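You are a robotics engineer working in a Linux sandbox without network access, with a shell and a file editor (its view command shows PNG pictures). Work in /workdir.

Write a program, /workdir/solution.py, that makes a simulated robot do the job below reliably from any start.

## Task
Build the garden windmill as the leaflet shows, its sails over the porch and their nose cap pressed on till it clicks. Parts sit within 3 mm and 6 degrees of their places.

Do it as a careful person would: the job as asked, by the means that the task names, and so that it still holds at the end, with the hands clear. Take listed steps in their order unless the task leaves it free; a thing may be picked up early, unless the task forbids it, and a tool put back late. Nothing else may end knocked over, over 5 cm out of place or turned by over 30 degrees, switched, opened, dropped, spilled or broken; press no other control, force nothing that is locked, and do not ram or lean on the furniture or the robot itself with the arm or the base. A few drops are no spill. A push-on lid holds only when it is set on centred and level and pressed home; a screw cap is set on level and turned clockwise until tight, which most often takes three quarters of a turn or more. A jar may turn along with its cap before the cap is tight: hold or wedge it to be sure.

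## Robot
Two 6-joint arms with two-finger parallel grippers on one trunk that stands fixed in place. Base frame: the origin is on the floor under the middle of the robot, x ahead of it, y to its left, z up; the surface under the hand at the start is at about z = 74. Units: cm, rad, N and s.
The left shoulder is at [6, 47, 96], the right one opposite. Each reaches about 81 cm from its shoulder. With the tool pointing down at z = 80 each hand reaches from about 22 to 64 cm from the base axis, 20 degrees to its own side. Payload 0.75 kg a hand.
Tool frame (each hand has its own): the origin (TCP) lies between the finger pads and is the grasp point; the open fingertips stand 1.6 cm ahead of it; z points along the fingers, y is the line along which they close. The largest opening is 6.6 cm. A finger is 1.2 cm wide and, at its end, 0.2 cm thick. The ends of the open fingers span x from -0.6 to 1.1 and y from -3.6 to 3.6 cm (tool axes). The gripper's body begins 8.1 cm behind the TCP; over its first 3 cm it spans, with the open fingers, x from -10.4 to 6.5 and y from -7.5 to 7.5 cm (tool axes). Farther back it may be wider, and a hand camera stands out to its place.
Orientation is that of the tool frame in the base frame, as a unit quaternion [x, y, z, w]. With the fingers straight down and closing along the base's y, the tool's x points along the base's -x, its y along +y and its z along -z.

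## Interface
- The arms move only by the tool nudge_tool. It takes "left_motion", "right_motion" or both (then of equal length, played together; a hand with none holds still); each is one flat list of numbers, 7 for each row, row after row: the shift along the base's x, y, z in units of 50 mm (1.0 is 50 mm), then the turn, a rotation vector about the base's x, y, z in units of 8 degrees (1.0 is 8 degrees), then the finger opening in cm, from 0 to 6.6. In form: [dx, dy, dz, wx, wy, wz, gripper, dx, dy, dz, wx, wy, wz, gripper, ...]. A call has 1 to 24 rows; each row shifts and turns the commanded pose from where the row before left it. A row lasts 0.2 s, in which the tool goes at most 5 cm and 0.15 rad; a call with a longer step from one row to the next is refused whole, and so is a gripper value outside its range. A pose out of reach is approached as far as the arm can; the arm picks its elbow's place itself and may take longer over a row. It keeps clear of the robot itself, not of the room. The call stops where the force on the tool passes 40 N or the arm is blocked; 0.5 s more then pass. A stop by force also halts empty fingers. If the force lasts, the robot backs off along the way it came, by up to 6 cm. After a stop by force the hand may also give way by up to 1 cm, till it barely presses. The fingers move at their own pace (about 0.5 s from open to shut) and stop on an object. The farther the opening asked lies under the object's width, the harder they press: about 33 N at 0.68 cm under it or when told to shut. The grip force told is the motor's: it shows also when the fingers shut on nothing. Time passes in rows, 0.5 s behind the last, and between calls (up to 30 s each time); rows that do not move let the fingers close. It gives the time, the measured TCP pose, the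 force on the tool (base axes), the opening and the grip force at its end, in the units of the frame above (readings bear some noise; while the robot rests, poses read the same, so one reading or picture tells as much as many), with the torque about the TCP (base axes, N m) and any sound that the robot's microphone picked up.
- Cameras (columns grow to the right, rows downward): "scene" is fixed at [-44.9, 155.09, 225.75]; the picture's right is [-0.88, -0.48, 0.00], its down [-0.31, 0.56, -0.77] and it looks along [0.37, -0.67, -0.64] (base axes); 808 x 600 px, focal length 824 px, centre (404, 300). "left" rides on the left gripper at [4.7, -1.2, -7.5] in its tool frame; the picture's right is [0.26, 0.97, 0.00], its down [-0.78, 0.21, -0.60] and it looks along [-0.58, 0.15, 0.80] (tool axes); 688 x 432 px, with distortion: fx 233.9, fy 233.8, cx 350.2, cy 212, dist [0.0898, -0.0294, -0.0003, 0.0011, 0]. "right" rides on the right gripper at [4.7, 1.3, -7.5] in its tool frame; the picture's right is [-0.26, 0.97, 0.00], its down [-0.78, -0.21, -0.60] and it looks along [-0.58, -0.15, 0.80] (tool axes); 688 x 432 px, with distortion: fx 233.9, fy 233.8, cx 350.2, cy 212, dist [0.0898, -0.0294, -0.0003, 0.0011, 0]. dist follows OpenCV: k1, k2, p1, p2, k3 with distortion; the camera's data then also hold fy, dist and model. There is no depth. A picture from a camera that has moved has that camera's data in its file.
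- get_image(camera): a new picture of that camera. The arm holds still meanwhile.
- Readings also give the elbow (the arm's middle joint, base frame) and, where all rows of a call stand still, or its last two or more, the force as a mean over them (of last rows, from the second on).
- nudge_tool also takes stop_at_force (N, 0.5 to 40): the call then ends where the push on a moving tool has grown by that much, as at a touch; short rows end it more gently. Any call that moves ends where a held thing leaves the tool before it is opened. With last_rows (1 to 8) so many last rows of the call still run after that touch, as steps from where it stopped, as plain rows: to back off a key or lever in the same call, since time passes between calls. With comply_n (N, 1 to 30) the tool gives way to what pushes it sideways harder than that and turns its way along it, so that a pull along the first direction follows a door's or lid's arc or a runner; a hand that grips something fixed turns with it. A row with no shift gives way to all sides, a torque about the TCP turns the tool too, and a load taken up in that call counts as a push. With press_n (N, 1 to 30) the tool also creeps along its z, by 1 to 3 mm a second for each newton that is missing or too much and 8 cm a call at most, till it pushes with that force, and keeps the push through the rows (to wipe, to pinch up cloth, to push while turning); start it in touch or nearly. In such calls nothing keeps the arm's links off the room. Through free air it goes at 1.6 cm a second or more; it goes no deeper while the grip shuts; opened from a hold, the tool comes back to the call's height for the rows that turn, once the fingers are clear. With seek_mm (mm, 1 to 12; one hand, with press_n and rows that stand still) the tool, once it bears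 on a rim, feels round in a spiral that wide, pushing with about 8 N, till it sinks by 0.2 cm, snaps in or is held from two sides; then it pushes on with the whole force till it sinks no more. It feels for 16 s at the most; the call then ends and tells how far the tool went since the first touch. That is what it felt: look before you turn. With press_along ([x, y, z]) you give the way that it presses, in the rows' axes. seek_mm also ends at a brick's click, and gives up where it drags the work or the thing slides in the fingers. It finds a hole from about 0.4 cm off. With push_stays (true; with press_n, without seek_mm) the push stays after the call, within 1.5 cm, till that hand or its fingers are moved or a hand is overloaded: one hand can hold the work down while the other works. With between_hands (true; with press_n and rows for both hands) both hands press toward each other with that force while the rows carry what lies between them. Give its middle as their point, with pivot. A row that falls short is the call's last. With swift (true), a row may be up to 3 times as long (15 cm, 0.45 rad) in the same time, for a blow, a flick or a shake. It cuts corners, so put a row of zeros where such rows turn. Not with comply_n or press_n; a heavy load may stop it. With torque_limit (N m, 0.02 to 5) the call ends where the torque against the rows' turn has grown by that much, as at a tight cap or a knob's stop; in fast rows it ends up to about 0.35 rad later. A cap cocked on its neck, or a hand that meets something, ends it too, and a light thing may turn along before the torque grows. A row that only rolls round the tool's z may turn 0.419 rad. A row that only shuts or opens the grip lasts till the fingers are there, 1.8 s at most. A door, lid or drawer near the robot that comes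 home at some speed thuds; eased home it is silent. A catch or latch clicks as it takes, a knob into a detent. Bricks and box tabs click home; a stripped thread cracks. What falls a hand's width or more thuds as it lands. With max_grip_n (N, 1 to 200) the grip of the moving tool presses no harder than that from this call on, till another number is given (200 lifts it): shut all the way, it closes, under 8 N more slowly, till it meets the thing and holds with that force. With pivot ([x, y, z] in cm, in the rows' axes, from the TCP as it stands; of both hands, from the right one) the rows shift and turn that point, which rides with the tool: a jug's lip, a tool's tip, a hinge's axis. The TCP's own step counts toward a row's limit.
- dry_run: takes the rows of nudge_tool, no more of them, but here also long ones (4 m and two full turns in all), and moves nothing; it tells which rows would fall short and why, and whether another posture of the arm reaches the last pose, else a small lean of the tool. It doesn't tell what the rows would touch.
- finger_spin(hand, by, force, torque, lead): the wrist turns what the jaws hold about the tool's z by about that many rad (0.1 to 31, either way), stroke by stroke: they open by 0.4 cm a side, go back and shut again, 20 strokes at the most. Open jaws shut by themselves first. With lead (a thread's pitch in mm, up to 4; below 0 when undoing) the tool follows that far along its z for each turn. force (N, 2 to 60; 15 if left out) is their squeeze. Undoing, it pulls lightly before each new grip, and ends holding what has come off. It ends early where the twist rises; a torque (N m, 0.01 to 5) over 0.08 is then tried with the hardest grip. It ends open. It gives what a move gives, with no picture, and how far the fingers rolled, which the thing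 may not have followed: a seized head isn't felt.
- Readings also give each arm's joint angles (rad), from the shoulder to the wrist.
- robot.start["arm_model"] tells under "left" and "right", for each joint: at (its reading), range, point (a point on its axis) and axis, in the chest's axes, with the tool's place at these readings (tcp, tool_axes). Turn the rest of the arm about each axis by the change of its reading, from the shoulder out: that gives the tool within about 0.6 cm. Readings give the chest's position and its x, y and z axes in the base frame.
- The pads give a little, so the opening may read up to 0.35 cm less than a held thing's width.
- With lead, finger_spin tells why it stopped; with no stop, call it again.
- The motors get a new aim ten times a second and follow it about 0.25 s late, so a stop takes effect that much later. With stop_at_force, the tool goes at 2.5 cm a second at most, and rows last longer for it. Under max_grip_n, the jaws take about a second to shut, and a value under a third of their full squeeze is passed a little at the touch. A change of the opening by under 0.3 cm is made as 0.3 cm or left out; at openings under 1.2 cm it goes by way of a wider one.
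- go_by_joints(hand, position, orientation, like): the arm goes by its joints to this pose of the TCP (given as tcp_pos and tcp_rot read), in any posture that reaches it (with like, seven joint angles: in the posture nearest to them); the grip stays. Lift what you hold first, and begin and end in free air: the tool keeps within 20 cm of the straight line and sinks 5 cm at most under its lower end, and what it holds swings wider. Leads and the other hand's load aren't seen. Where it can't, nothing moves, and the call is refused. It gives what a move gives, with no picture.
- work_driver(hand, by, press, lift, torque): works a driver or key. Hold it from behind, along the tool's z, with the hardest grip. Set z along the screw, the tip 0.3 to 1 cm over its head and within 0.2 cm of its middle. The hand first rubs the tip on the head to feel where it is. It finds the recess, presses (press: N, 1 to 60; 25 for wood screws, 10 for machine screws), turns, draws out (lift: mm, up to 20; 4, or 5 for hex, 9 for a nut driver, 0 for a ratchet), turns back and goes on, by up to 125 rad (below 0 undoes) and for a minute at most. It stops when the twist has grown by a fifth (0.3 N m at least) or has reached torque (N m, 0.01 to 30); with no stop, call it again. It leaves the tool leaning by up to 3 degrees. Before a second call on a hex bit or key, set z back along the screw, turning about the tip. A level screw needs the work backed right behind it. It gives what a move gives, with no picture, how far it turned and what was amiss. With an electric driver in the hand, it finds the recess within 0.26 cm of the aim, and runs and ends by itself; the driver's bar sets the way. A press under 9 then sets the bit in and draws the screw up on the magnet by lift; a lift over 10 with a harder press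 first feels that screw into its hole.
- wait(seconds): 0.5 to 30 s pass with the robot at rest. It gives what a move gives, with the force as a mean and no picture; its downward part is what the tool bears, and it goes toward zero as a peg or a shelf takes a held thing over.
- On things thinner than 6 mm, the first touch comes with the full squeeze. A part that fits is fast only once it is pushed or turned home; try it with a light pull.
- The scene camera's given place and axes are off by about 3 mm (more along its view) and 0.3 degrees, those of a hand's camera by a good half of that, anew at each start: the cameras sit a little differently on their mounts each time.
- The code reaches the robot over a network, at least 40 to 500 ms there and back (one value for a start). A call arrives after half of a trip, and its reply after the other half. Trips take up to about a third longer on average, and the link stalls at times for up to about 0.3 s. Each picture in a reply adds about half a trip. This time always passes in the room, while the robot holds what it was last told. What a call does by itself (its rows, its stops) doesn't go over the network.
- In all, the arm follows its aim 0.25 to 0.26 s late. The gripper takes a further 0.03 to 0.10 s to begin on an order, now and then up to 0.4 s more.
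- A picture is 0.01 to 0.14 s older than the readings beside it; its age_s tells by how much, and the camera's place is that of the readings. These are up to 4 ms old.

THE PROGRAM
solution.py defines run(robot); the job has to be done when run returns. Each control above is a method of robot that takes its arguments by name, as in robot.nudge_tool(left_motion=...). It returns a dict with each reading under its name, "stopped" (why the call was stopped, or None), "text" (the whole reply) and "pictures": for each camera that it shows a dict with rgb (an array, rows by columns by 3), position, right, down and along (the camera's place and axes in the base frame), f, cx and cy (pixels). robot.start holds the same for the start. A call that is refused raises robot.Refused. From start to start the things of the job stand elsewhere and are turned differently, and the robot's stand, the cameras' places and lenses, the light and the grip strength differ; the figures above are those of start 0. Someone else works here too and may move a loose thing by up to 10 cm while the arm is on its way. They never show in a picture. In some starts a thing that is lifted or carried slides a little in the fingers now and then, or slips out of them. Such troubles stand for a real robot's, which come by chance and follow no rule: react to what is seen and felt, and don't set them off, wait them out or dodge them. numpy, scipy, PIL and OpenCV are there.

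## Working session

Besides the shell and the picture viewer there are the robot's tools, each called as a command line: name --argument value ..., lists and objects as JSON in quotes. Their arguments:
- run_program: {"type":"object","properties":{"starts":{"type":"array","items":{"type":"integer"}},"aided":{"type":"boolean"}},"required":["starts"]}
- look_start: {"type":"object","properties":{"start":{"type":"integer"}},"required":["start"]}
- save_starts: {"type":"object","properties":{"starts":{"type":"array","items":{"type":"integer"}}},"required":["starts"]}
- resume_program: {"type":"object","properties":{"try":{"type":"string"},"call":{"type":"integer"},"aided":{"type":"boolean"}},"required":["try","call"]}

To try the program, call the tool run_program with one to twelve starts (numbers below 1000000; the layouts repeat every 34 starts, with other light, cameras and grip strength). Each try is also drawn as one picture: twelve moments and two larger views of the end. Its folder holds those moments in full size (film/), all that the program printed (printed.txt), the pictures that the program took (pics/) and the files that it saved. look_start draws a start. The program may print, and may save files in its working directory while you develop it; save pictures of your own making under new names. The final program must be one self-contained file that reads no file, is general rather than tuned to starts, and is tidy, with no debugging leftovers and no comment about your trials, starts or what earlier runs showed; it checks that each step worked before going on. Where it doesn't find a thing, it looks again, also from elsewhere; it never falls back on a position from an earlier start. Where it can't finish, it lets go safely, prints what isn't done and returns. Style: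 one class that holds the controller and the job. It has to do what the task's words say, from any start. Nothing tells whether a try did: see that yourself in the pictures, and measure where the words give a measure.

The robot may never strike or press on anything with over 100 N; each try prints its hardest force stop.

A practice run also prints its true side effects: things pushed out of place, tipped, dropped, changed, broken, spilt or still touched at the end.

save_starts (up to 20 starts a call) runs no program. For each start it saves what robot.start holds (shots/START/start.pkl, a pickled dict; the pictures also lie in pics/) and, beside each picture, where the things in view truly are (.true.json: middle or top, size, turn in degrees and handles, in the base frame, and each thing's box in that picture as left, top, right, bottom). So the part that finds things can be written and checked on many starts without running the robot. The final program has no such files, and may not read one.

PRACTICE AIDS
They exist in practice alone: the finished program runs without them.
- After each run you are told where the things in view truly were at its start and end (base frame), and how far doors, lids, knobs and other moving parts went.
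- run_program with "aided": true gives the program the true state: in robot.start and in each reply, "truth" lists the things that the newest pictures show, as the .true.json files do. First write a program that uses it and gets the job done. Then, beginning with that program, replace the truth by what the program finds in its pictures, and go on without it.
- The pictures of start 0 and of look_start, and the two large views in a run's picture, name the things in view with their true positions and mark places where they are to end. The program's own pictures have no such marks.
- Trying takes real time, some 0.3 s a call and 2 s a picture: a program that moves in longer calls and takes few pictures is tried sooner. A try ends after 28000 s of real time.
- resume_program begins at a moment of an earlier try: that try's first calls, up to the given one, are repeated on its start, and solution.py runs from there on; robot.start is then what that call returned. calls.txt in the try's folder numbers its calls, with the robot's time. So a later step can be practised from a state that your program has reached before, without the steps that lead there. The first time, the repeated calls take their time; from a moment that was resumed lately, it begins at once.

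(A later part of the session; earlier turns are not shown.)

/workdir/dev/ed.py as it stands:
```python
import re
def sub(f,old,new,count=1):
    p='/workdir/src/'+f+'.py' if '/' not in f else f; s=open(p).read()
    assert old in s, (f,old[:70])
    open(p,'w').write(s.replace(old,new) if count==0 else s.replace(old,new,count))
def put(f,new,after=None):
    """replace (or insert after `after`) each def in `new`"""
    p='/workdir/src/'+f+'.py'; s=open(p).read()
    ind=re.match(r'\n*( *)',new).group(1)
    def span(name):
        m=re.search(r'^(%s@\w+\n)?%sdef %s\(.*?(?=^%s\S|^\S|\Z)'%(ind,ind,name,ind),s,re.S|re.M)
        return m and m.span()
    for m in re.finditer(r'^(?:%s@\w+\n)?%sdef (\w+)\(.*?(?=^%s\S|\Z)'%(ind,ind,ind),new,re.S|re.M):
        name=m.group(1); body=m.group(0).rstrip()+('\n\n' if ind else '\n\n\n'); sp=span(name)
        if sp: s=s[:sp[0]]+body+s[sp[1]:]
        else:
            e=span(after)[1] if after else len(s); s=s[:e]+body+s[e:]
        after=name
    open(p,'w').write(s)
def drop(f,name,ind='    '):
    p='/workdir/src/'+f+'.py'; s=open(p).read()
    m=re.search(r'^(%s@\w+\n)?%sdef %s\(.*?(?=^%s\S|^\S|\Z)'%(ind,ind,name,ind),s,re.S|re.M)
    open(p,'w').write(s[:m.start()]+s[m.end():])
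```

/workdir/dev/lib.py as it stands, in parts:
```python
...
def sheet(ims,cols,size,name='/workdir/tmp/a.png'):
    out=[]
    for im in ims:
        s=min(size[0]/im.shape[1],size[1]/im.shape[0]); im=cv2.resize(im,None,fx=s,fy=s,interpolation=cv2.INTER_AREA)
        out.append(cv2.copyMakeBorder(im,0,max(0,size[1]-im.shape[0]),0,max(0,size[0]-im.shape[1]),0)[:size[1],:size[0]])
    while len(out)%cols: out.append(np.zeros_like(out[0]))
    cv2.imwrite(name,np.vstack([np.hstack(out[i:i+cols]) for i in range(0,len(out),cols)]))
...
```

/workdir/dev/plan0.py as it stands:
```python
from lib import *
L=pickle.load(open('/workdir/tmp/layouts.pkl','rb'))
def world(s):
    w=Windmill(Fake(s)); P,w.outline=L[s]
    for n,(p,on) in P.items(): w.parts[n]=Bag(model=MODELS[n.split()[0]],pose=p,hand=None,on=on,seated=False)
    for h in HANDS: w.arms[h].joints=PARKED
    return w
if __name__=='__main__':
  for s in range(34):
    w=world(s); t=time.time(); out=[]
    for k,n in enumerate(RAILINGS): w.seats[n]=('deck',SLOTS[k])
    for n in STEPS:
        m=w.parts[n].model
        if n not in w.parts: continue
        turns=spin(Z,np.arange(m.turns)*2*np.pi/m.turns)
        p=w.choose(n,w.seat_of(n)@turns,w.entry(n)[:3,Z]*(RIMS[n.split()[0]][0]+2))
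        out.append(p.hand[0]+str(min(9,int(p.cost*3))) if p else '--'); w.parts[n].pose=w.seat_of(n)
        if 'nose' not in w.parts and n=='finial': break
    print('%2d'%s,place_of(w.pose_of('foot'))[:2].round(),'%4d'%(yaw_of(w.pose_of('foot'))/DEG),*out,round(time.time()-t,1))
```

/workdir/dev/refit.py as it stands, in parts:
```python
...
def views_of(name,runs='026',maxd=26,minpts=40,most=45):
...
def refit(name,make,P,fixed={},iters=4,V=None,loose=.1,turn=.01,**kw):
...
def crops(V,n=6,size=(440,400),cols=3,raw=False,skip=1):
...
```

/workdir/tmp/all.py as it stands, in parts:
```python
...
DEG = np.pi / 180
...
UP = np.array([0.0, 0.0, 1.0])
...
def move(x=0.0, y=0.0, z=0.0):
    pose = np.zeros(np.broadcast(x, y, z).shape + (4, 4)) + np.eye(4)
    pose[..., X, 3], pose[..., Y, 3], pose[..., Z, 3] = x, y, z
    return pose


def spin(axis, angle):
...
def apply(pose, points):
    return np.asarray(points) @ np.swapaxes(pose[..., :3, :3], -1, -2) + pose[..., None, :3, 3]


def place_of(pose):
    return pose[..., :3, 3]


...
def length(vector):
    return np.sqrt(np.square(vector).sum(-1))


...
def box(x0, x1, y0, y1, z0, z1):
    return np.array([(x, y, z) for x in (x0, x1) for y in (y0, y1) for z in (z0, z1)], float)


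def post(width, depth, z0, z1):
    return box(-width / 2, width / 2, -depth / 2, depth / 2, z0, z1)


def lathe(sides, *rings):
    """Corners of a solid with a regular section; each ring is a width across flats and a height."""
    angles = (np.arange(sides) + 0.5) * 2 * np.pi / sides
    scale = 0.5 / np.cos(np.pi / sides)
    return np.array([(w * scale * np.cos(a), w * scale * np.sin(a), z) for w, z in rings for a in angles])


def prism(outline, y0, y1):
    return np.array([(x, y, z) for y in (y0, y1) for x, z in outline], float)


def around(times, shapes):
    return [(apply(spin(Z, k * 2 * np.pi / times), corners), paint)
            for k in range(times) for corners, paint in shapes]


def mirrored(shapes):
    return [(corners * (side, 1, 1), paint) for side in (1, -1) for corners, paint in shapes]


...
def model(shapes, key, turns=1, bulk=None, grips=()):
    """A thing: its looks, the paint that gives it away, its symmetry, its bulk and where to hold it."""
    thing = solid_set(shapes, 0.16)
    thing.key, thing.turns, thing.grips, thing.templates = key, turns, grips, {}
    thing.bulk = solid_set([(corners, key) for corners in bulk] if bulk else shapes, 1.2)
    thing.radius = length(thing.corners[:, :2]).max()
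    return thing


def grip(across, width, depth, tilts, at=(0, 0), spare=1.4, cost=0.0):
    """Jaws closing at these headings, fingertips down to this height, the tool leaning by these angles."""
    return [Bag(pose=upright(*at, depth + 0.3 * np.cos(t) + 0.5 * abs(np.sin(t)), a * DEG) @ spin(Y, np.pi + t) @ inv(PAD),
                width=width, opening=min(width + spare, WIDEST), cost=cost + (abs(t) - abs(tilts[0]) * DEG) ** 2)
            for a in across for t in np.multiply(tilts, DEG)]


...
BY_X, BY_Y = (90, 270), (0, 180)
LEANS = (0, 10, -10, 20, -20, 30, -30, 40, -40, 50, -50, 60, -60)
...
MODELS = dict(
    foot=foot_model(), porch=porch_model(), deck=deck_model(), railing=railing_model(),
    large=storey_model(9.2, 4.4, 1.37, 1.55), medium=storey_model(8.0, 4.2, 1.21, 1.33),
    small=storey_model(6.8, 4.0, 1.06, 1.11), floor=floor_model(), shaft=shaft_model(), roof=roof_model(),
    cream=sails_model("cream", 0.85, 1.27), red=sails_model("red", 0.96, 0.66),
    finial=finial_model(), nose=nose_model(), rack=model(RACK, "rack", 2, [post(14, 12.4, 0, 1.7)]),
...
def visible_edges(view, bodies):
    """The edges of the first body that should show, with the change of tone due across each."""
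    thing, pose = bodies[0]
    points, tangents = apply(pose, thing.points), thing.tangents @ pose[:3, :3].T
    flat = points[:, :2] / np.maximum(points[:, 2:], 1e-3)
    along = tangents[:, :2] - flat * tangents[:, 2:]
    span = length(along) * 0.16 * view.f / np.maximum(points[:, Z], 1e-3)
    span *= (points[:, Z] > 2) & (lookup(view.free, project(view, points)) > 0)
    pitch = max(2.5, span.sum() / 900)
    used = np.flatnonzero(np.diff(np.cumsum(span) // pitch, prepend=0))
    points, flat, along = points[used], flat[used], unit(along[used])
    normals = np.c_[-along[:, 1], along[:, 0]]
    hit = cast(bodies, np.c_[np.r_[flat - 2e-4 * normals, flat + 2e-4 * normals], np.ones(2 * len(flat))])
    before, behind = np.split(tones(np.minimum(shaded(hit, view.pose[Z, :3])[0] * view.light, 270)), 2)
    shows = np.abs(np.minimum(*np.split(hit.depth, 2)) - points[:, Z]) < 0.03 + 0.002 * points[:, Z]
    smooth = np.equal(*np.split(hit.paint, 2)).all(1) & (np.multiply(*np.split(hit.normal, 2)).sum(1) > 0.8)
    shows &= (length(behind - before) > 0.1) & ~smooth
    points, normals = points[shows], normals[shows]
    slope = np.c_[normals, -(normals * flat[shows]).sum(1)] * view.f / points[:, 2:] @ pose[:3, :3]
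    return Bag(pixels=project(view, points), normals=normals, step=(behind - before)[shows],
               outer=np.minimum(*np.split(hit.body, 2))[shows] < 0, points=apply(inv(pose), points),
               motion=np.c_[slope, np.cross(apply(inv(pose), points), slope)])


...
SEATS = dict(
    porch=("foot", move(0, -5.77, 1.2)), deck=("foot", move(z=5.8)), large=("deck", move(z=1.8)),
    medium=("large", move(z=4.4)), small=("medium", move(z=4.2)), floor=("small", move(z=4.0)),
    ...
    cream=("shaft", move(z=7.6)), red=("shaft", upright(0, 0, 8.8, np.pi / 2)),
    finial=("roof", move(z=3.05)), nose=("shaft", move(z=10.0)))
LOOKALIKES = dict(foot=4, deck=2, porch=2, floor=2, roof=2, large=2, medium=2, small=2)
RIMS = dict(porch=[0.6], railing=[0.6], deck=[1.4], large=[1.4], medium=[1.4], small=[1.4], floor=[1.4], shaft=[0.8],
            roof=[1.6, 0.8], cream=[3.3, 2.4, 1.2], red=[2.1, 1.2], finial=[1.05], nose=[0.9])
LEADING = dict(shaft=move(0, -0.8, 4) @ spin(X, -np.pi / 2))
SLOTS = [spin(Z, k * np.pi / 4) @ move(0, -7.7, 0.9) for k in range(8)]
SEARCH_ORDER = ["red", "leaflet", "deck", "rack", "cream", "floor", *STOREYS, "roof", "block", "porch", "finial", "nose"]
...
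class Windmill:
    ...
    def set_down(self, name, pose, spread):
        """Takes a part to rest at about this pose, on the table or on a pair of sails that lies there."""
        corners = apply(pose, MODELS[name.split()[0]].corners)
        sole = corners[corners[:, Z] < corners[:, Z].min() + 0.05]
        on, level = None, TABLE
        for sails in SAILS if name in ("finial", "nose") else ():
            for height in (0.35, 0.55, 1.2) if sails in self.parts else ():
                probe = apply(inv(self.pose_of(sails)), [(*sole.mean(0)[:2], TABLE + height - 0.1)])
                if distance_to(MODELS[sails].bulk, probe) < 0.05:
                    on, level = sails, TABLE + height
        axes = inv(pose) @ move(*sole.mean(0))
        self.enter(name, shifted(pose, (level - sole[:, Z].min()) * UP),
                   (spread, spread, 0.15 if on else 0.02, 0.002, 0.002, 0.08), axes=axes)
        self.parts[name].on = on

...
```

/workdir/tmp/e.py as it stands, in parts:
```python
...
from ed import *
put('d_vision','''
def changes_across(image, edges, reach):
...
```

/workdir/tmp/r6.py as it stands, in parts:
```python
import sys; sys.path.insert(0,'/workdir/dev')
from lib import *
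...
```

View /workdir/tmp/a.png

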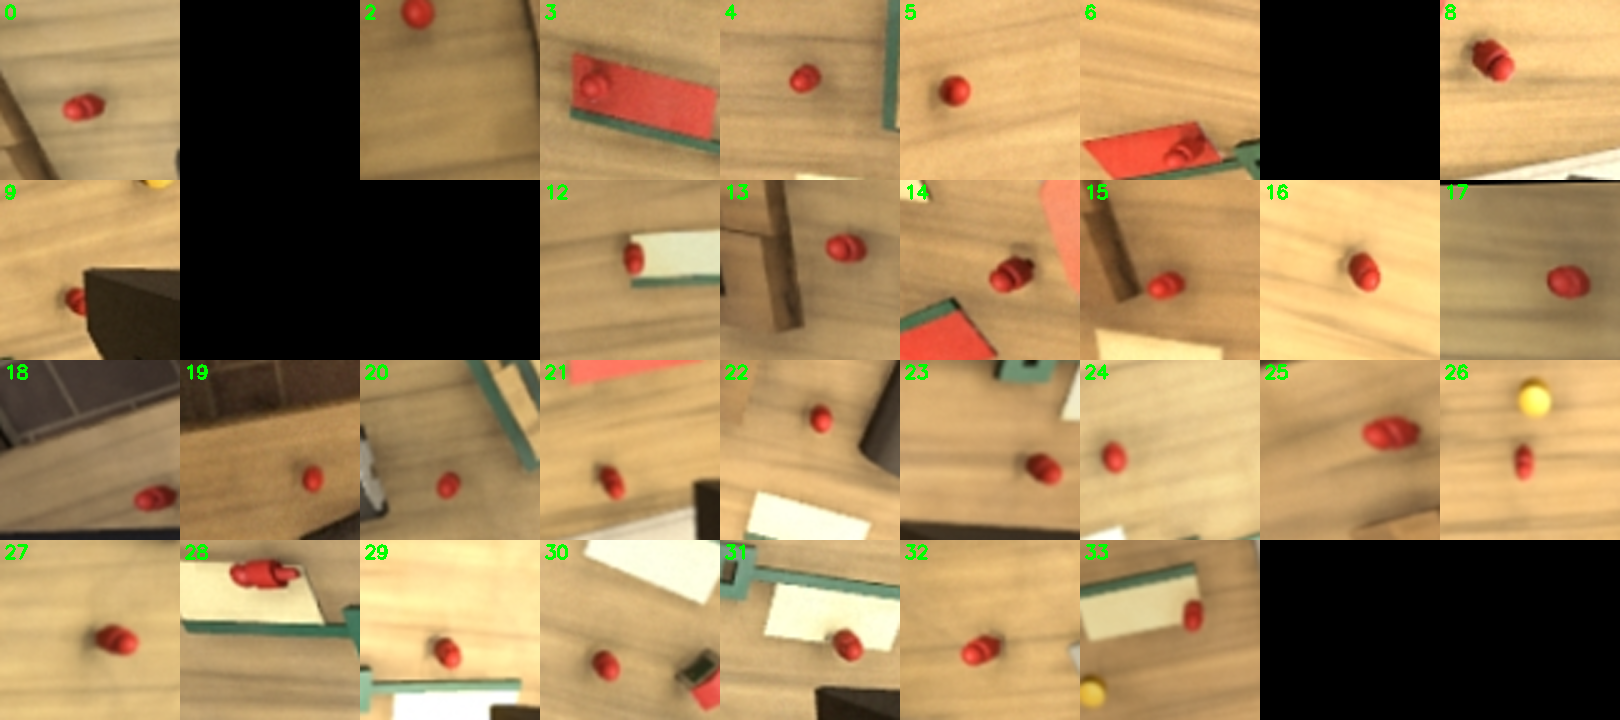

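```bash
cd /workdir
cat > tmp/r7.py <<'EOF'
import sys; sys.path.insert(0,'/workdir/dev')
from ed import *
sub('d_vision','.sum(1) > 0.8)','.sum(1) > 0.85)')
from refit import *
def stub(w,d,z0,z1,i,h): return np.vstack([post(w,d,z0,z1-h),post(w-2*i,d-2*i,z1,z1)[::2]])
def storey(p):
    return [(lathe(8,(p.w0,0),(p.w1,p.h)),'thatch'),(stub(3,3,p.h,p.top,p.i,p.c),'pale')]+around(4,[(box(-p.wx,p.wx,-p.wy,-2,p.z0,p.z1),'slab')])
for n,(w,h,ww,wh) in dict(large=(9.2,4.4,1.37,1.55),medium=(8.0,4.2,1.21,1.33),small=(6.8,4.0,1.06,1.11)).items():
    V=refit(n,storey,dict(w0=w,w1=w-1.2,h=h,top=h+1.4,wx=ww/2,wy=w/2-.18,z0=1.35,z1=1.35+wh,i=.15,c=.2),dict(top=.003,w0=.02),iters=5)
def roof(p):
    arch=lambda i:[((p.r-i)*np.cos(a),p.h+(p.top-p.h-i)*np.sin(a)) for a in np.linspace(0,np.pi,13)]
    return [(prism([(-p.r,0),(p.r,0)]+arch(0),-p.y,p.y),'tar'),(prism([(-p.hx,3),(p.hx,3),(-p.hx,p.top-.03),(p.hx,p.top-.03),(0,p.top+.005)],p.hy0,p.hy1),'hole')]
V=views_of('roof')
for s in ('start9','start20','start28'):
    refit('roof',roof,dict(r=2.9,h=1.2,top=4.1,y=3.9,hx=.35,hy0=-.35,hy1=.35),dict(y=.01),iters=4,V=[x for x in V if s in x[0].name])
def rack(p): return [(post(p.w,p.d,0,p.h),'rack')]+[(box(-p.x,p.x,k*p.pitch+p.a*side,k*p.pitch+p.b*side,p.h,p.top),'rack') for k in (-1.5,-.5,.5,1.5) for side in (1,-1)]
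V=refit('rack',rack,dict(w=14,d=12.4,h=1,top=1.7,x=6.75,pitch=3.4,a=.31,b=.67),dict(w=.01),iters=5)
sheet(crops(V,2,(800,600),skip=3),2,(800,600))
EOF
python tmp/r7.py
```

```text
large 23 views rms 0.44 q 0.457 bleed 0.00
large 23 views rms 0.30 q 0.477 bleed 0.00
  w0=9.199(13), w1=8.012(10), h=4.378(7), top=5.801(2), wx=0.679(9), wy=4.334(6), z0=1.350(300), z1=2.956(13), i=0.139(4), c=0.226(7)
medium 26 views rms 0.44 q 0.498 bleed 0.01
medium 26 views rms 0.26 q 0.515 bleed 0.01
  w0=8.007(12), w1=6.813(9), h=4.176(6), top=5.602(2), wx=0.577(6), wy=3.758(7), z0=1.350(300), z1=2.752(11), i=0.145(4), c=0.277(106)
small 31 views rms 0.41 q 0.535 bleed 0.01
small 31 views rms 0.27 q 0.558 bleed 0.01
  w0=6.808(10), w1=5.615(7), h=3.977(5), top=5.402(2), wx=0.503(6), wy=3.168(6), z0=1.350(300), z1=2.539(11), i=0.137(4), c=0.259(189)
roof 6 views rms 0.45 q 0.476 bleed 0.02
roof 6 views rms 0.31 q 0.516 bleed -0.00
  r=2.935(11), h=1.238(47), top=4.115(20), y=3.901(9), hx=0.346(14), hy0=-0.439(25), hy1=0.263(21)
roof 19 views rms 0.36 q 0.493 bleed 0.01
roof 19 views rms 0.26 q 0.507 bleed -0.00
  r=2.918(9), h=1.162(41), top=4.115(15), y=3.904(7), hx=0.353(14), hy0=-0.453(16), hy1=0.248(18)
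roof 19 views rms 0.34 q 0.505 bleed 0.01
roof 19 views rms 0.24 q 0.524 bleed -0.00
  r=2.922(8), h=1.219(34), top=4.111(15), y=3.903(7), hx=0.353(13), hy0=-0.455(18), hy1=0.255(23)
rack 30 views rms 0.61 q 0.322 bleed -0.02
rack 30 views rms 0.45 q 0.351 bleed -0.01
  w=14.008(9), d=12.495(19), h=0.819(9), top=1.537(10), x=6.760(7), pitch=3.415(5), a=0.314(2), b=0.685(2)
```

View /workdir/tmp/a.png

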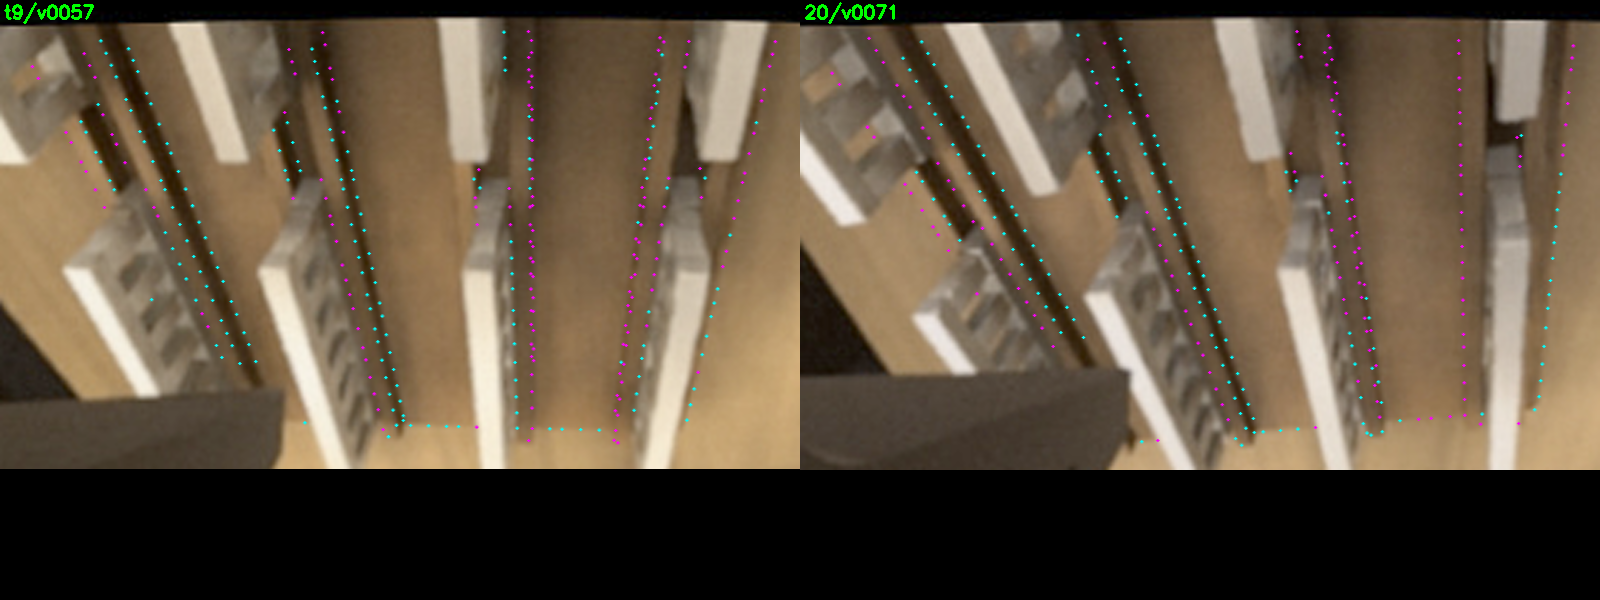

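```bash
cd /workdir && cat > tmp/e.py <<'EOF'
import sys; sys.path.insert(0,'/workdir/dev')
from ed import *
put('b_models','''
def stub(width, depth, z0, z1):
    """A post with a bevelled top."""
    return np.vstack([post(width, depth, z0, z1 - 0.22), post(width - 0.3, depth - 0.3, z0, z1)[1::2]])
''',after='post')
put('b_models','''
def pegged(shapes, height, key, turns, bulk):
    peg = stub(3, 3, height, height + 1.41)
    return model(shapes + [(peg, "pale")], key, turns, bulk + [peg], grip(BY_X + BY_Y, 3.0, height + 0.25, LEANS))


def foot_model():
    slab, body = stub(15, 15, 0, 1.42), lathe(8, (9.6, 1.42), (9.6, 5.79))
    frame = mirrored([(box(1.37, 1.69, -6.75, -4.7, 1.42, 1.91), "white")])
    frame.append((box(-1.69, 1.69, -7.09, -6.75, 1.42, 1.91), "white"))
    windows = around(4, [(box(-0.7, 0.7, -4.91, -4.7, 2.93, 4.6), "slab")])[1:]
    return pegged([(slab, "slab"), (body, "brick")] + frame + windows, 5.79, "brick", 1,
                  [slab, body, box(-1.69, 1.69, -7.09, -4.7, 1.42, 1.91)])


def porch_model():
    return model([(post(2.6, 1.8, 0, 3.19), "white"), (prism([(-1.3, 3.19), (1.3, 3.19), (0, 3.92)], -0.9, 0.9), "red"),
                  (box(-0.79, 0.79, -0.95, -0.8, 0.6, 2.91), "door")], "red", grips=grip(BY_X, 2.6, 2.0, LEANS))


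def deck_model():
    slant = np.tan(np.pi / 8)
    walls = [[(side * r * slant, -r, 0) for side in (1, -1) for r in radii] for radii in ((7.08, 7.41), (7.99, 8.3))]
    end = np.array([(2.74, -7.41, 0), (2.74, -7.99, 0)])
    walls.append(np.vstack([end, apply(spin(Z, np.pi / 4), end * (-1, 1, 1)), [(7.99 * slant, -7.99, 0)]]))
    rim = around(8, [(np.vstack([wall + 0.8 * UP, wall + 1.57 * UP]), "green") for wall in walls])
    plinth = lathe(8, (9.2, 0.8), (9.2, 1.8))
    return pegged([(lathe(8, (16.6, 0), (16.6, 0.8)), "plank"), (plinth, "white")] + rim, 1.8, "white", 4,
                  [lathe(8, (16.6, 0), (16.6, 1.57)), plinth])


def railing_model():
    balusters = [(post(0.42, 0.37, 1.1, 2.62) + (0.82 * k, 0, 0), "white") for k in range(-3, 4)]
    return model([(post(5.4, 0.5, 0, 1.1), "white"), (post(5.4, 0.48, 2.62, 3.2), "white")] + balusters,
                 "white", 2, [post(5.4, 0.5, 0, 3.2)],
                 grip(BY_Y, 0.5, 2.55, LEANS[:9]) + grip(BY_X, 5.4, 2.6, LEANS[:9], spare=0.8, cost=0.5))


def storey_model(width, height, window):
    body = lathe(8, (width, 0), (width - 1.2, height - 0.01))
    windows = around(4, [(box(-window / 2, window / 2, 0.25 - width / 2, -2, 1.35, 1.35 + 1.19 * window), "slab")])
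    return pegged([(body, "thatch")] + windows, height - 0.01, "pale", 4, [body])


def floor_model():
    base = post(5.8, 7.8, 0, 1.8)
    cheeks = [box(0.5, 1.85, -2.06, 2.94, 1.8, 2.6), box(1.12, 1.85, -2.94, -2.06, 1.8, 2.6),
              box(0.5, 1.85, -3.4, -2.94, 1.8, 2.6)]
    return model([(base, "green"), (box(-1.85, 1.85, 2.94, 3.4, 1.8, 2.6), "pale"),
                  (box(-2.4, 2.4, -3.95, -3.8, 0.33, 1.47), "white")] + mirrored([(cheek, "pale") for cheek in cheeks]),
                 "green", 1, [base, post(3.7, 6.8, 1.8, 2.6)], grip(BY_X, 3.7, 1.98, LEANS))


def shaft_model():
    pieces = [post(0.8, 1.6, 0, 7.6), post(2, 1.6, 5.0, 5.7), stub(0.8, 1.2, 7.6, 8.8), stub(0.6, 0.9, 8.8, 10.0),
              lathe(12, (0.47, 10.0), (0.47, 10.7), (0.25, 10.88))]
    return model([(piece, "iron") for piece in pieces], "iron", 2,
                 grips=grip(BY_X, 0.8, 6.6, (50, -50, 40, -40, 60, -60, 70, -70, 30, -30)))


def roof_model():
    def arch(radius):
        return [(radius * np.cos(a), 1.2 + radius * np.sin(a)) for a in np.linspace(0, np.pi, 13)]

    body = prism([(-2.91, 0), (2.91, 0)] + arch(2.91), -3.9, 3.9)
    gable = [(prism(arch(2.48), -3.92, -3.8), "thatch")] + mirrored([(box(0.5, 1.95, -3.92, -3.8, 0, 1.2), "thatch")])
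    holes = [(box(-0.5, 0.5, -3.93, -3.8, 0, 1.68), "hole"),
             (prism([(-0.35, 3), (0.35, 3), (-0.35, 4.08), (0.35, 4.08), (0, 4.12)], -0.45, 0.25), "hole")]
    return model([(body, "tar")] + gable + holes, "tar", 1, [body], grip(BY_X, 5.8, 0.5, LEANS))


def sails_model(cloth, hole_x, hole_y):
    arm = [(box(hole_x / 2, 1.4, -1.4, 1.4, 0, 1.2), "green"),
           (box(-hole_x / 2, hole_x / 2, hole_y / 2, 1.4, 0, 1.2), "green"),
           (box(1.4, 11.6, -0.33, 0.33, 0, 0.6), "green"), (box(3.2, 11.55, -3.4, -0.33, 0, 0.39), cloth)]
    bulk = [post(2.8, 2.8, 0, 1.2), post(23.2, 0.66, 0, 0.6)] + [corners for corners, _ in around(2, arm[3:])]
    return model(around(2, arm), cloth, 2, bulk, grip(BY_Y, 2.8, 0.25, LEANS[:11]))


def finial_model():
    ball = lathe(12, *[(1.19 * np.cos(a), 3.21 + 0.59 * np.sin(a)) for a in np.arange(-75, 80, 30) * DEG])
    pieces = [lathe(12, (0.3, 0), (0.56, 0.18), (0.56, 1.1)), lathe(12, (1.37, 1.1), (1.37, 2.4), (0.95, 2.6)), ball]
    return model([(piece, "red") for piece in pieces], "red", 24,
                 [lathe(8, (0.56, 0), (0.56, 1.1)), lathe(8, (1.4, 1.1), (1.4, 2.4), (1.1, 3.8))],
                 grip(range(0, 360, 15), 1.4, 1.45, LEANS[:11]))


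def nose_model():
    return model([(lathe(20, (1.99, 0), (1.99, 1.33), (1.2, 1.64), (0.3, 1.72)), "yellow")], "yellow", 24,
                 [lathe(8, (2, 0), (2, 1.7))], grip(range(0, 360, 15), 2.0, 0.3, LEANS[:11]))
''')
sub('b_models','''    thing.radius = length(thing.corners[:, :2]).max()
''','''    thing.radius, thing.middle = length(thing.corners[:, :2]).max(), (thing.low + thing.high) / 2
    thing.weight = 0.005 * sum(ConvexHull(corners).volume for corners, _ in thing.bulk.shapes)
''')
sub('e_belief','move(0, -5.77, 1.2)','move(0, -5.775, 1.42)')
sub('e_belief','finial=("roof", move(z=3.05))','finial=("roof", move(0, -0.1, 3.0))')
sub('e_belief','move(0, -7.7, 0.9)','move(0, -7.7, 0.8)')
sub('e_belief','porch=[0.6], railing=[0.6]','porch=[0.5], railing=[0.77]')
sub('e_belief','finial=[1.05]','finial=[1.1]')
sub('e_belief','(0.35, 0.55, 1.2)','(0.39, 0.6, 1.2)')
EOF
python tmp/e.py; python - <<'EOF'
import sys; sys.path.insert(0,'/workdir/dev')
from lib import *
print({n:round(m.weight,2) for n,m in MODELS.items()})
EOF
sed -n 1,125p runs/025_start28/log.txt | cut -c1-150 | grep -v "look" | head -90
```

```text
26 ===== porch cpu 8
26 plan porch right 0.42 2.60 0.17
30     true porch [41.2, 0.7, 75.9] -57.00 0 [74.0, 77.9] err [-0.28  0.19  0.05]
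33     true porch [41.2, 0.7, 75.9] -57.00 0 [74.0, 77.9] err [-0.29  0.18  0.05]
33 at grip [ 0.06 -0.02  0.05 -0.    0.    0.  ]
36 upset porch 0.30 [-0.01  0.21  0.01  0.02  0.   -0.  ]
36     true porch [41.2, 1.0, 79.5] -57.00 1 [77.5, 81.5] err [-0.24  0.14  0.01]
36 held 2.49 [-0.17 -0.   -0.03  0.    0.01  0.  ]
40     true porch [36.2, -16.6, 79.8] 1.00 0 [77.9, 81.8] err [-0.01  0.09  0.06]
44     true porch [36.2, -16.6, 77.9] 1.00 0 [75.9, 79.8] err [-0.02  0.1   0.04]
44 hover [0. 0.] [ 0.02  0.07  0.78  0.   -0.   -0.01]
47     true porch [36.1, -16.6, 77.8] 2.00 0 [75.8, 79.7] err [0.   0.04 0.01]
47 hover [0. 0.] [-0.06  0.    0.66  0.    0.    0.  ]
50     true porch [36.2, -16.6, 77.9] 2.00 0 [75.9, 79.8] err [-0.01  0.08  0.  ]
50 hover [0. 0.] [ 0.02  0.05  0.75  0.   -0.    0.  ]
51 tap 0.60 [-0.    0.02  0.22  0.    0.    0.01]
52 home [0.01 0.04 0.22 0.   0.   0.  ]
53 home [ 0.02  0.05  0.22  0.    0.   -0.  ]
54 home [ 0.04  0.11  0.2   0.01  0.   -0.  ]
58     true porch [36.2, -16.6, 77.3] 1.00 0 [75.4, 79.3] err [0.   0.06 0.02]
58 left porch True [ 0.05  0.06  0.18  0.02 -0.   -0.01]
58 ===== deck cpu 10
58 plan deck left 0.64 3.00 0.50
62     true age deck [52.7, 9.7, 75.6] -88.00 0 [74.0, 77.2] err [-0.25  0.35  0.01]
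65     true age deck [52.7, 9.7, 75.6] -88.00 0 [74.0, 77.2] err [-0.24  0.35  0.01]
65 at grip [ 0.09  0.1  -0.07 -0.    0.   -0.  ]
68     true age deck [52.6, 9.7, 78.6] -88.00 0 [76.9, 80.3] err [-0.29  0.32  0.04]
68 held 2.94 [-0.09 -0.    0.01 -0.    0.    0.  ]
71     true age deck [36.0, -10.6, 83.3] -179.00 1 [81.5, 85.1] err [-0.12  0.16  0.21]
75     true age deck [36.1, -10.8, 82.4] -179.00 1 [80.7, 84.2] err [-0.16  0.17  0.2 ]
75 hover [0. 0.] [-0.06  0.17  1.2   0.    0.   -0.  ]
78     true age deck [36.1, -11.0, 82.6] -179.00 1 [80.9, 84.4] err [-0.08  0.24  0.19]
78 hover [0. 0.] [ 0.02  0.03  1.38  0.   -0.   -0.  ]
79 tap 1.40 [ 0.05  0.02  1.35  0.   -0.   -0.  ]
81 hover [-0.02 -0.01] [ 0.01 -0.05  1.53  0.   -0.    0.  ]
82 tap 1.40 [-0.02 -0.15  1.21 -0.01 -0.    0.  ]
84 hover [-0.02 -0.01] [-0.11 -0.04  1.41  0.    0.   -0.  ]
86 hover [-0.02 -0.01] [ 0.05 -0.02  1.63  0.   -0.   -0.01]
88 hover [-0.02 -0.01] [-0.04 -0.08  1.63  0.    0.    0.  ]
89 tap 1.40 [-0.08 -0.04  0.82 -0.    0.   -0.  ]
90 home [-0.03 -0.06  0.5  -0.   -0.   -0.  ]
91 home [-0.02 -0.05  0.45 -0.01  0.   -0.  ]
92 home [ 0.03 -0.06  0.33 -0.01  0.01 -0.  ]
96     true age deck [36.0, -10.9, 81.4] -179.00 0 [79.8, 83.0] err [0.01 0.24 0.13]
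96 left deck True [-0.    0.11  0.12 -0.01  0.01  0.01]
96 ===== railing 5 cpu 11
96 plan railing 5 left 0.23 0.50 0.17
99     true  railing [33.3, 17.6, 76.6] -88.00 0 [75.0, 78.2] err [-0.37  0.11  0.03]
102     true  railing [33.3, 17.6, 76.6] -88.00 0 [75.0, 78.2] err [-0.37  0.11  0.04]
102 at grip [ 0.05 -0.01  0.12  0.   -0.   -0.01]
105     true  railing [33.3, 17.5, 80.1] -88.00 0 [78.5, 81.7] err [-0.39  0.14  0.04]
105 held 0.39 [-0.05  0.   -0.15  0.02  0.    0.  ]
107 upset railing 5 1 [ 0.   -0.1  -0.02 -0.03 -0.   -0.  ]
107     true  railing [36.0, -3.2, 84.9] -179.00 2 [83.3, 86.5] err [-0.19  0.27  0.03]
111     true  railing [35.8, -3.3, 82.9] -179.00 3 [81.3, 84.5] err [-0.13  0.34  0.09]
111 hover [0. 0.] [ 0.03 -0.05  0.64 -0.    0.   -0.  ]
114     true  railing [35.9, -3.3, 83.1] -179.00 3 [81.4, 84.7] err [-0.2   0.26  0.07]
114 hover [0. 0.] [-0.01  0.04  0.83  0.   -0.   -0.  ]
117     true  railing [35.9, -3.3, 83.0] -179.00 3 [81.3, 84.6] err [-0.18  0.29  0.05]
117 hover [0. 0.] [-0.03  0.01  0.72 -0.    0.   -0.  ]
118 tap 0.60 [-0.05 -0.02  0.55 -0.    0.    0.  ]
120 hover [0.03 0.  ] [ 0.01  0.02  0.9  -0.   -0.   -0.01]
121 tap 0.60 [-0.03 -0.07  0.6  -0.    0.   -0.  ]
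123 hover [0.02 0.01] [-0.02  0.03  0.86  0.    0.   -0.  ]
125 hover [0.02 0.01] [ 0.05  0.02  0.85  0.    0.   -0.  ]
126 tap 0.60 [-0.02 -0.09  0.53  0.    0.01 -0.  ]
128 hover [0.02 0.01] [ 0.02  0.02  0.9  -0.    0.   -0.  ]
129 tap 0.60 [-0.09 -0.1   0.56  0.    0.    0.  ]
132     true  railing [35.8, -3.2, 82.9] -178.00 2 [81.2, 84.5] err [-0.12  0.27  0.19]
132 hover [0.02 0.01] [ 0.01 -0.07  0.76 -0.   -0.    0.  ]
135     true  railing [35.9, -3.3, 82.9] -178.00 3 [81.3, 84.6] err [-0.2   0.29  0.27]
135 hover [0.02 0.01] [-0.01  0.02  0.83  0.    0.01  0.  ]
136 tap 0.60 [-0.05 -0.08  0.49  0.    0.    0.  ]
138 hover [0.02 0.01] [0.04 0.04 0.8  0.   0.   0.  ]
139 tap 0.60 [-0.01 -0.08  0.46  0.    0.   -0.  ]
141 hover [0.03 0.02] [ 0.03  0.03  0.85  0.    0.   -0.  ]
142 tap 0.60 [-0.03  0.01  0.73  0.    0.   -0.  ]
144 hover [0.05 0.01] [ 0.03 -0.01  0.82  0.    0.01 -0.  ]
145 tap 0.60 [-0.01 -0.17  0.32 -0.    0.    0.  ]
146 home [-0.08 -0.24  0.11 -0.    0.   -0.  ]
147 home [-0.1  -0.32 -0.15 -0.    0.   -0.  ]
148 home [-0.1  -0.4  -0.96 -0.    0.   -0.  ]
152     true  railing [35.7, -1.6, 81.1] -178.00 23 [79.5, 82.7] err [ 0.08 -1.    0.25]
152 left railing 5 False [-0.11 -0.41 -0.97 -0.    0.   -0.  ]
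152 ===== railing 6 cpu 14
152 plan railing 6 left 0.26 0.50 0.17
154     true  railing [33.5, 10.6, 76.6] -88.00 0 [75.0, 78.2] err [-0.31  0.14  0.05]
157     true  railing [33.5, 10.6, 76.6] -88.00 0 [75.0, 78.2] err [-0.31  0.16  0.05]
157 at grip [ 0.02  0.11 -0.   -0.   -0.   -0.  ]
160     true  railing [33.7, 10.3, 80.3] -88.00 1 [78.7, 81.9] err [-0.34  0.21  0.07]Traceback (most recent call last):
  File "<stdin>", line 2, in <module>
  File "/workdir/dev/lib.py", line 4, in <module>
    exec(compile(''.join(open(f).read() for f in sorted(glob.glob('/workdir/src/*.py'))),'/workdir/tmp/all.py','exec'))
    ~~~~^^^^^^^^^^^^^^^^^^^^^^^^^^^^^^^^^^^^^^^^^^^^^^^^^^^^^^^^^^^^^^^^^^^^^^^^^^^^^^^^^^^^^^^^^^^^^^^^^^^^^^^^^^^^^^^
  File "/workdir/tmp/all.py", line 288, in <module>
    MODELS["full block"] = model(BLOCK + [(corners + 0.6 * UP, paint) for corners, paint in MODELS["shaft"].shapes], "iron")
              ^^^^^^^^^^^^^^^^^^^^^^^^^^^^^^^^^^
TypeError: storey_model() takes 3 positional arguments but 4 were given
```

```bash
cd /workdir && cat > tmp/e.py <<'EOF'
import sys; sys.path.insert(0,'/workdir/dev')
from ed import *
sub('b_models','(9.2, 4.4, 1.37, 1.55)','(9.2, 4.4, 1.35)'); sub('b_models','(8.0, 4.2, 1.21, 1.33)','(8.0, 4.2, 1.17)'); sub('b_models','(6.8, 4.0, 1.06, 1.11)','(6.8, 4.0, 1.0)')
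EOF
python tmp/e.py; cd dev; python plan0.py; python - <<'EOF'
from plan0 import *
for n in ['foot','deck','porch','rack','large','medium','small','floor','block','roof','cream','red','finial','nose','leaflet']:
    P=np.array([place_of(L[s][0][n][0]) for s in range(34) if n in L[s][0]]); dl=length(P[:,:2]-(6,47)); dr=length(P[:,:2]-(6,-47))
    print(n,round(MODELS[n].weight,2),'x',P[:,0].min().round(),P[:,0].max().round(),'y',P[:,1].min().round(),P[:,1].max().round(),'dL',np.percentile(dl,[0,50,90,100]).round(),'dR',np.percentile(dr,[0,50,90,100]).round())
EOF
```

```text
 0 [48. -4.]  -92 l4 l2 l1 l1 r2 -- r2 l2 l0 l1 l2 l2 l2 -- r0 r1 r0 r0 r1 0.3
 1 [56.  0.]   18 -- l2 r1 r4 -- l5 l1 r1 l2 r2 -- l2 l2 -- -- -- r1 -- r2 r1 0.1
 2 [53.  4.]  -79 -- l1 l0 l2 r5 -- l7 -- l0 l0 l1 l1 l1 -- r2 -- r1 -- -- r0 0.3
 3 [ 55. -17.]   68 -- -- r2 -- r3 r1 r4 r1 -- -- -- -- -- r1 -- -- -- -- r0 -- 0.1
 4 [60. -8.]   88 -- -- -- -- -- r5 -- -- -- -- -- -- -- r3 -- r5 -- -- r2 -- 0.1
 5 [53.  4.] -101 l3 l1 l0 l1 l2 -- -- l1 l0 l0 l1 l1 l1 l4 -- l3 r1 -- -- r0 0.2
 6 [56. -9.] -163 -- -- r3 -- r2 -- r3 -- -- l5 -- l6 -- -- -- -- -- -- r1 l0 0.1
 7 [48.  3.]  -74 l1 l0 l1 l2 -- -- l1 l0 l0 l0 l0 l0 l1 r2 r0 r3 r0 r2 l1 r0 0.2
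 8 [57.  4.]  -18 r4 l2 l3 -- -- l3 l1 l1 l1 l1 l1 l3 l1 -- r0 -- r0 r2 -- r0 0.1
 9 [42.  3.] -158 -- l0 l0 l0 l0 l0 r2 l4 l0 l0 l0 l0 l0 -- -- r3 -- -- r1 -- 0.2
10 [ 43. -12.] -101 r0 -- r1 r2 r0 r3 r0 r2 r0 r2 l5 l4 l4 r0 r0 r2 r0 r0 r0 r5 0.7
11 [ 51. -17.] -102 r0 -- r1 r0 r1 r0 r1 -- r2 r1 -- -- -- r2 r0 r1 r0 r0 r0 -- 0.2
12 [57.  0.]  108 -- l3 -- l2 l2 l3 l1 l3 r2 -- l2 l2 l2 r4 -- -- -- -- r2 -- 0.1
13 [51. -6.]  153 -- l3 l2 l2 l3 l1 -- -- r3 -- l3 l2 l2 r1 -- r1 -- -- r1 l1 0.1
14 [52. -4.]  -98 l2 l4 l1 l2 -- r4 -- l2 l1 -- l5 l3 l3 r3 r0 r3 r0 r1 r2 r4 0.2
15 [56. -4.]   12 -- l5 r3 -- -- l2 l2 -- l1 -- l4 l3 l4 -- -- -- r0 r1 r2 r0 0.1
16 [50. -6.]  172 -- l7 l1 r1 l1 r1 -- r2 -- l2 l5 l3 l4 r1 -- r1 -- -- r1 l1 0.1
17 [59. -9.]   58 -- -- r4 -- -- -- r2 -- r1 r6 l6 l5 -- -- -- -- -- -- r1 -- 0.1
18 [50. -6.]  -74 r0 l2 r1 r3 r1 r3 -- l2 l2 l2 l2 l2 l2 r1 -- -- r0 -- l3 r0 0.8
19 [43.  8.]   61 -- l0 l2 l0 l0 l0 l0 l0 l0 l1 l0 l0 l1 -- -- -- r6 -- r2 -- 0.1
20 [46. -1.]   22 -- l1 l3 -- l1 l0 l0 l0 -- -- l0 l1 l1 -- r0 r5 r0 r1 r1 r0 0.2
21 [54. -6.]  -93 -- -- r1 r0 r1 r1 -- l4 l2 r1 -- -- -- r2 r0 r2 r0 r0 r3 r0 0.2
22 [62. -9.]  -80 r1 -- r3 -- r3 -- -- -- r6 r6 -- -- -- r3 r0 r4 r0 r0 -- r0 0.4
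23 [42. -2.]  160 -- l0 l0 l0 l0 l1 r2 -- r1 l1 l0 l0 l1 r1 -- r3 -- -- r0 l0 0.2
24 [ 62. -12.]  105 -- -- -- -- r2 r1 r1 r0 r1 r3 -- -- r3 r3 -- r2 -- -- r2 -- 0.1
25 [44. -6.]  -90 -- l1 l0 l2 r2 -- r1 l1 l0 l0 l1 l1 l1 r1 r2 r2 r1 -- r0 r0 0.2
26 [55.  2.]  -80 r4 l2 l1 l2 -- -- -- l6 l1 l2 l2 l2 l2 -- r1 -- r0 -- -- r2 0.1
27 [55. -4.]  118 -- l3 -- l2 r5 l3 r3 -- r2 r7 l2 l2 l2 r3 -- -- -- -- r1 -- 0.1
28 [ 36. -11.]    1 r1 l1 r2 -- r1 l1 l0 l0 r1 l2 l1 l1 l1 r2 r0 r1 r0 r1 r0 r0 0.2
29 [ 54. -14.] -162 -- -- r2 r0 r2 r0 r4 r1 -- -- -- -- -- -- -- r4 r4 -- r1 l1 0.1
30 [46. -9.] -102 r0 l7 l1 l2 r1 -- r1 l2 l1 r5 l6 l3 l3 -- r0 -- r0 r0 r0 r0 0.2
31 [52. -9.] -179 -- -- l3 r3 l3 r3 -- -- -- l4 l8 -- -- r1 -- r1 -- -- r1 l0 0.2
32 [50.  5.]  106 -- l0 l1 l0 l0 l0 l0 l1 r2 -- l0 l0 l1 -- -- -- -- -- r2 -- 0.1
33 [50. -2.]  -71 r0 l1 l1 l3 r1 r4 l3 l1 l0 l0 l1 l1 l1 r1 r0 r1 r0 -- -- r0 0.5
foot 3.34 x 36.0 62.0 y -17.0 8.0 dL [54. 69. 78. 81.] dR [47. 63. 69. 72.]
deck 2.21 x 45.0 71.0 y 7.0 30.0 dL [44. 58. 67. 74.] dR [73. 82. 88. 89.]
porch 0.09 x 22.0 61.0 y -29.0 34.0 dL [30. 62. 76. 82.] dR [26. 55. 74. 85.]
rack 1.48 x 24.0 46.0 y -2.0 27.0 dL [30. 42. 52. 59.] dR [53. 69. 75. 78.]
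large 1.41 x 28.0 76.0 y 27.0 53.0 dL [22. 55. 68. 73.] dR [ 91. 101. 106. 113.]
medium 1.01 x 25.0 71.0 y 20.0 52.0 dL [19. 40. 55. 67.] dR [ 78.  95. 101. 107.]
small 0.7 x 23.0 50.0 y 2.0 51.0 dL [18. 30. 44. 51.] dR [ 54.  86.  98. 102.]
floor 0.51 x 25.0 65.0 y -45.0 1.0 dL [ 52.  71.  87. 107.] dR [24. 44. 53. 64.]
block 0.78 x 18.0 53.0 y -60.0 -28.0 dL [ 82.  95. 107. 114.] dR [16. 32. 41. 47.]
roof 0.79 x 22.0 67.0 y -54.0 -8.0 dL [ 61.  83. 103. 111.] dR [21. 36. 45. 62.]
cream 0.19 x 37.0 64.0 y -43.0 -16.0 dL [ 76.  88.  95. 104.] dR [33. 44. 54. 63.]
red 0.19 x 51.0 74.0 y -51.0 -11.0 dL [ 75.  97. 105. 110.] dR [45. 57. 68. 71.]
finial 0.02 x 23.0 68.0 y -59.0 -9.0 dL [ 59.  88. 105. 112.] dR [26. 44. 57. 70.]
nose 0.03 x 21.0 64.0 y -40.0 38.0 dL [23. 71. 86. 96.] dR [25. 52. 65. 88.]
leaflet 40.73 x 63.0 77.0 y -23.0 18.0 dL [66. 81. 92. 96.] dR [70. 80. 86. 92.]
```

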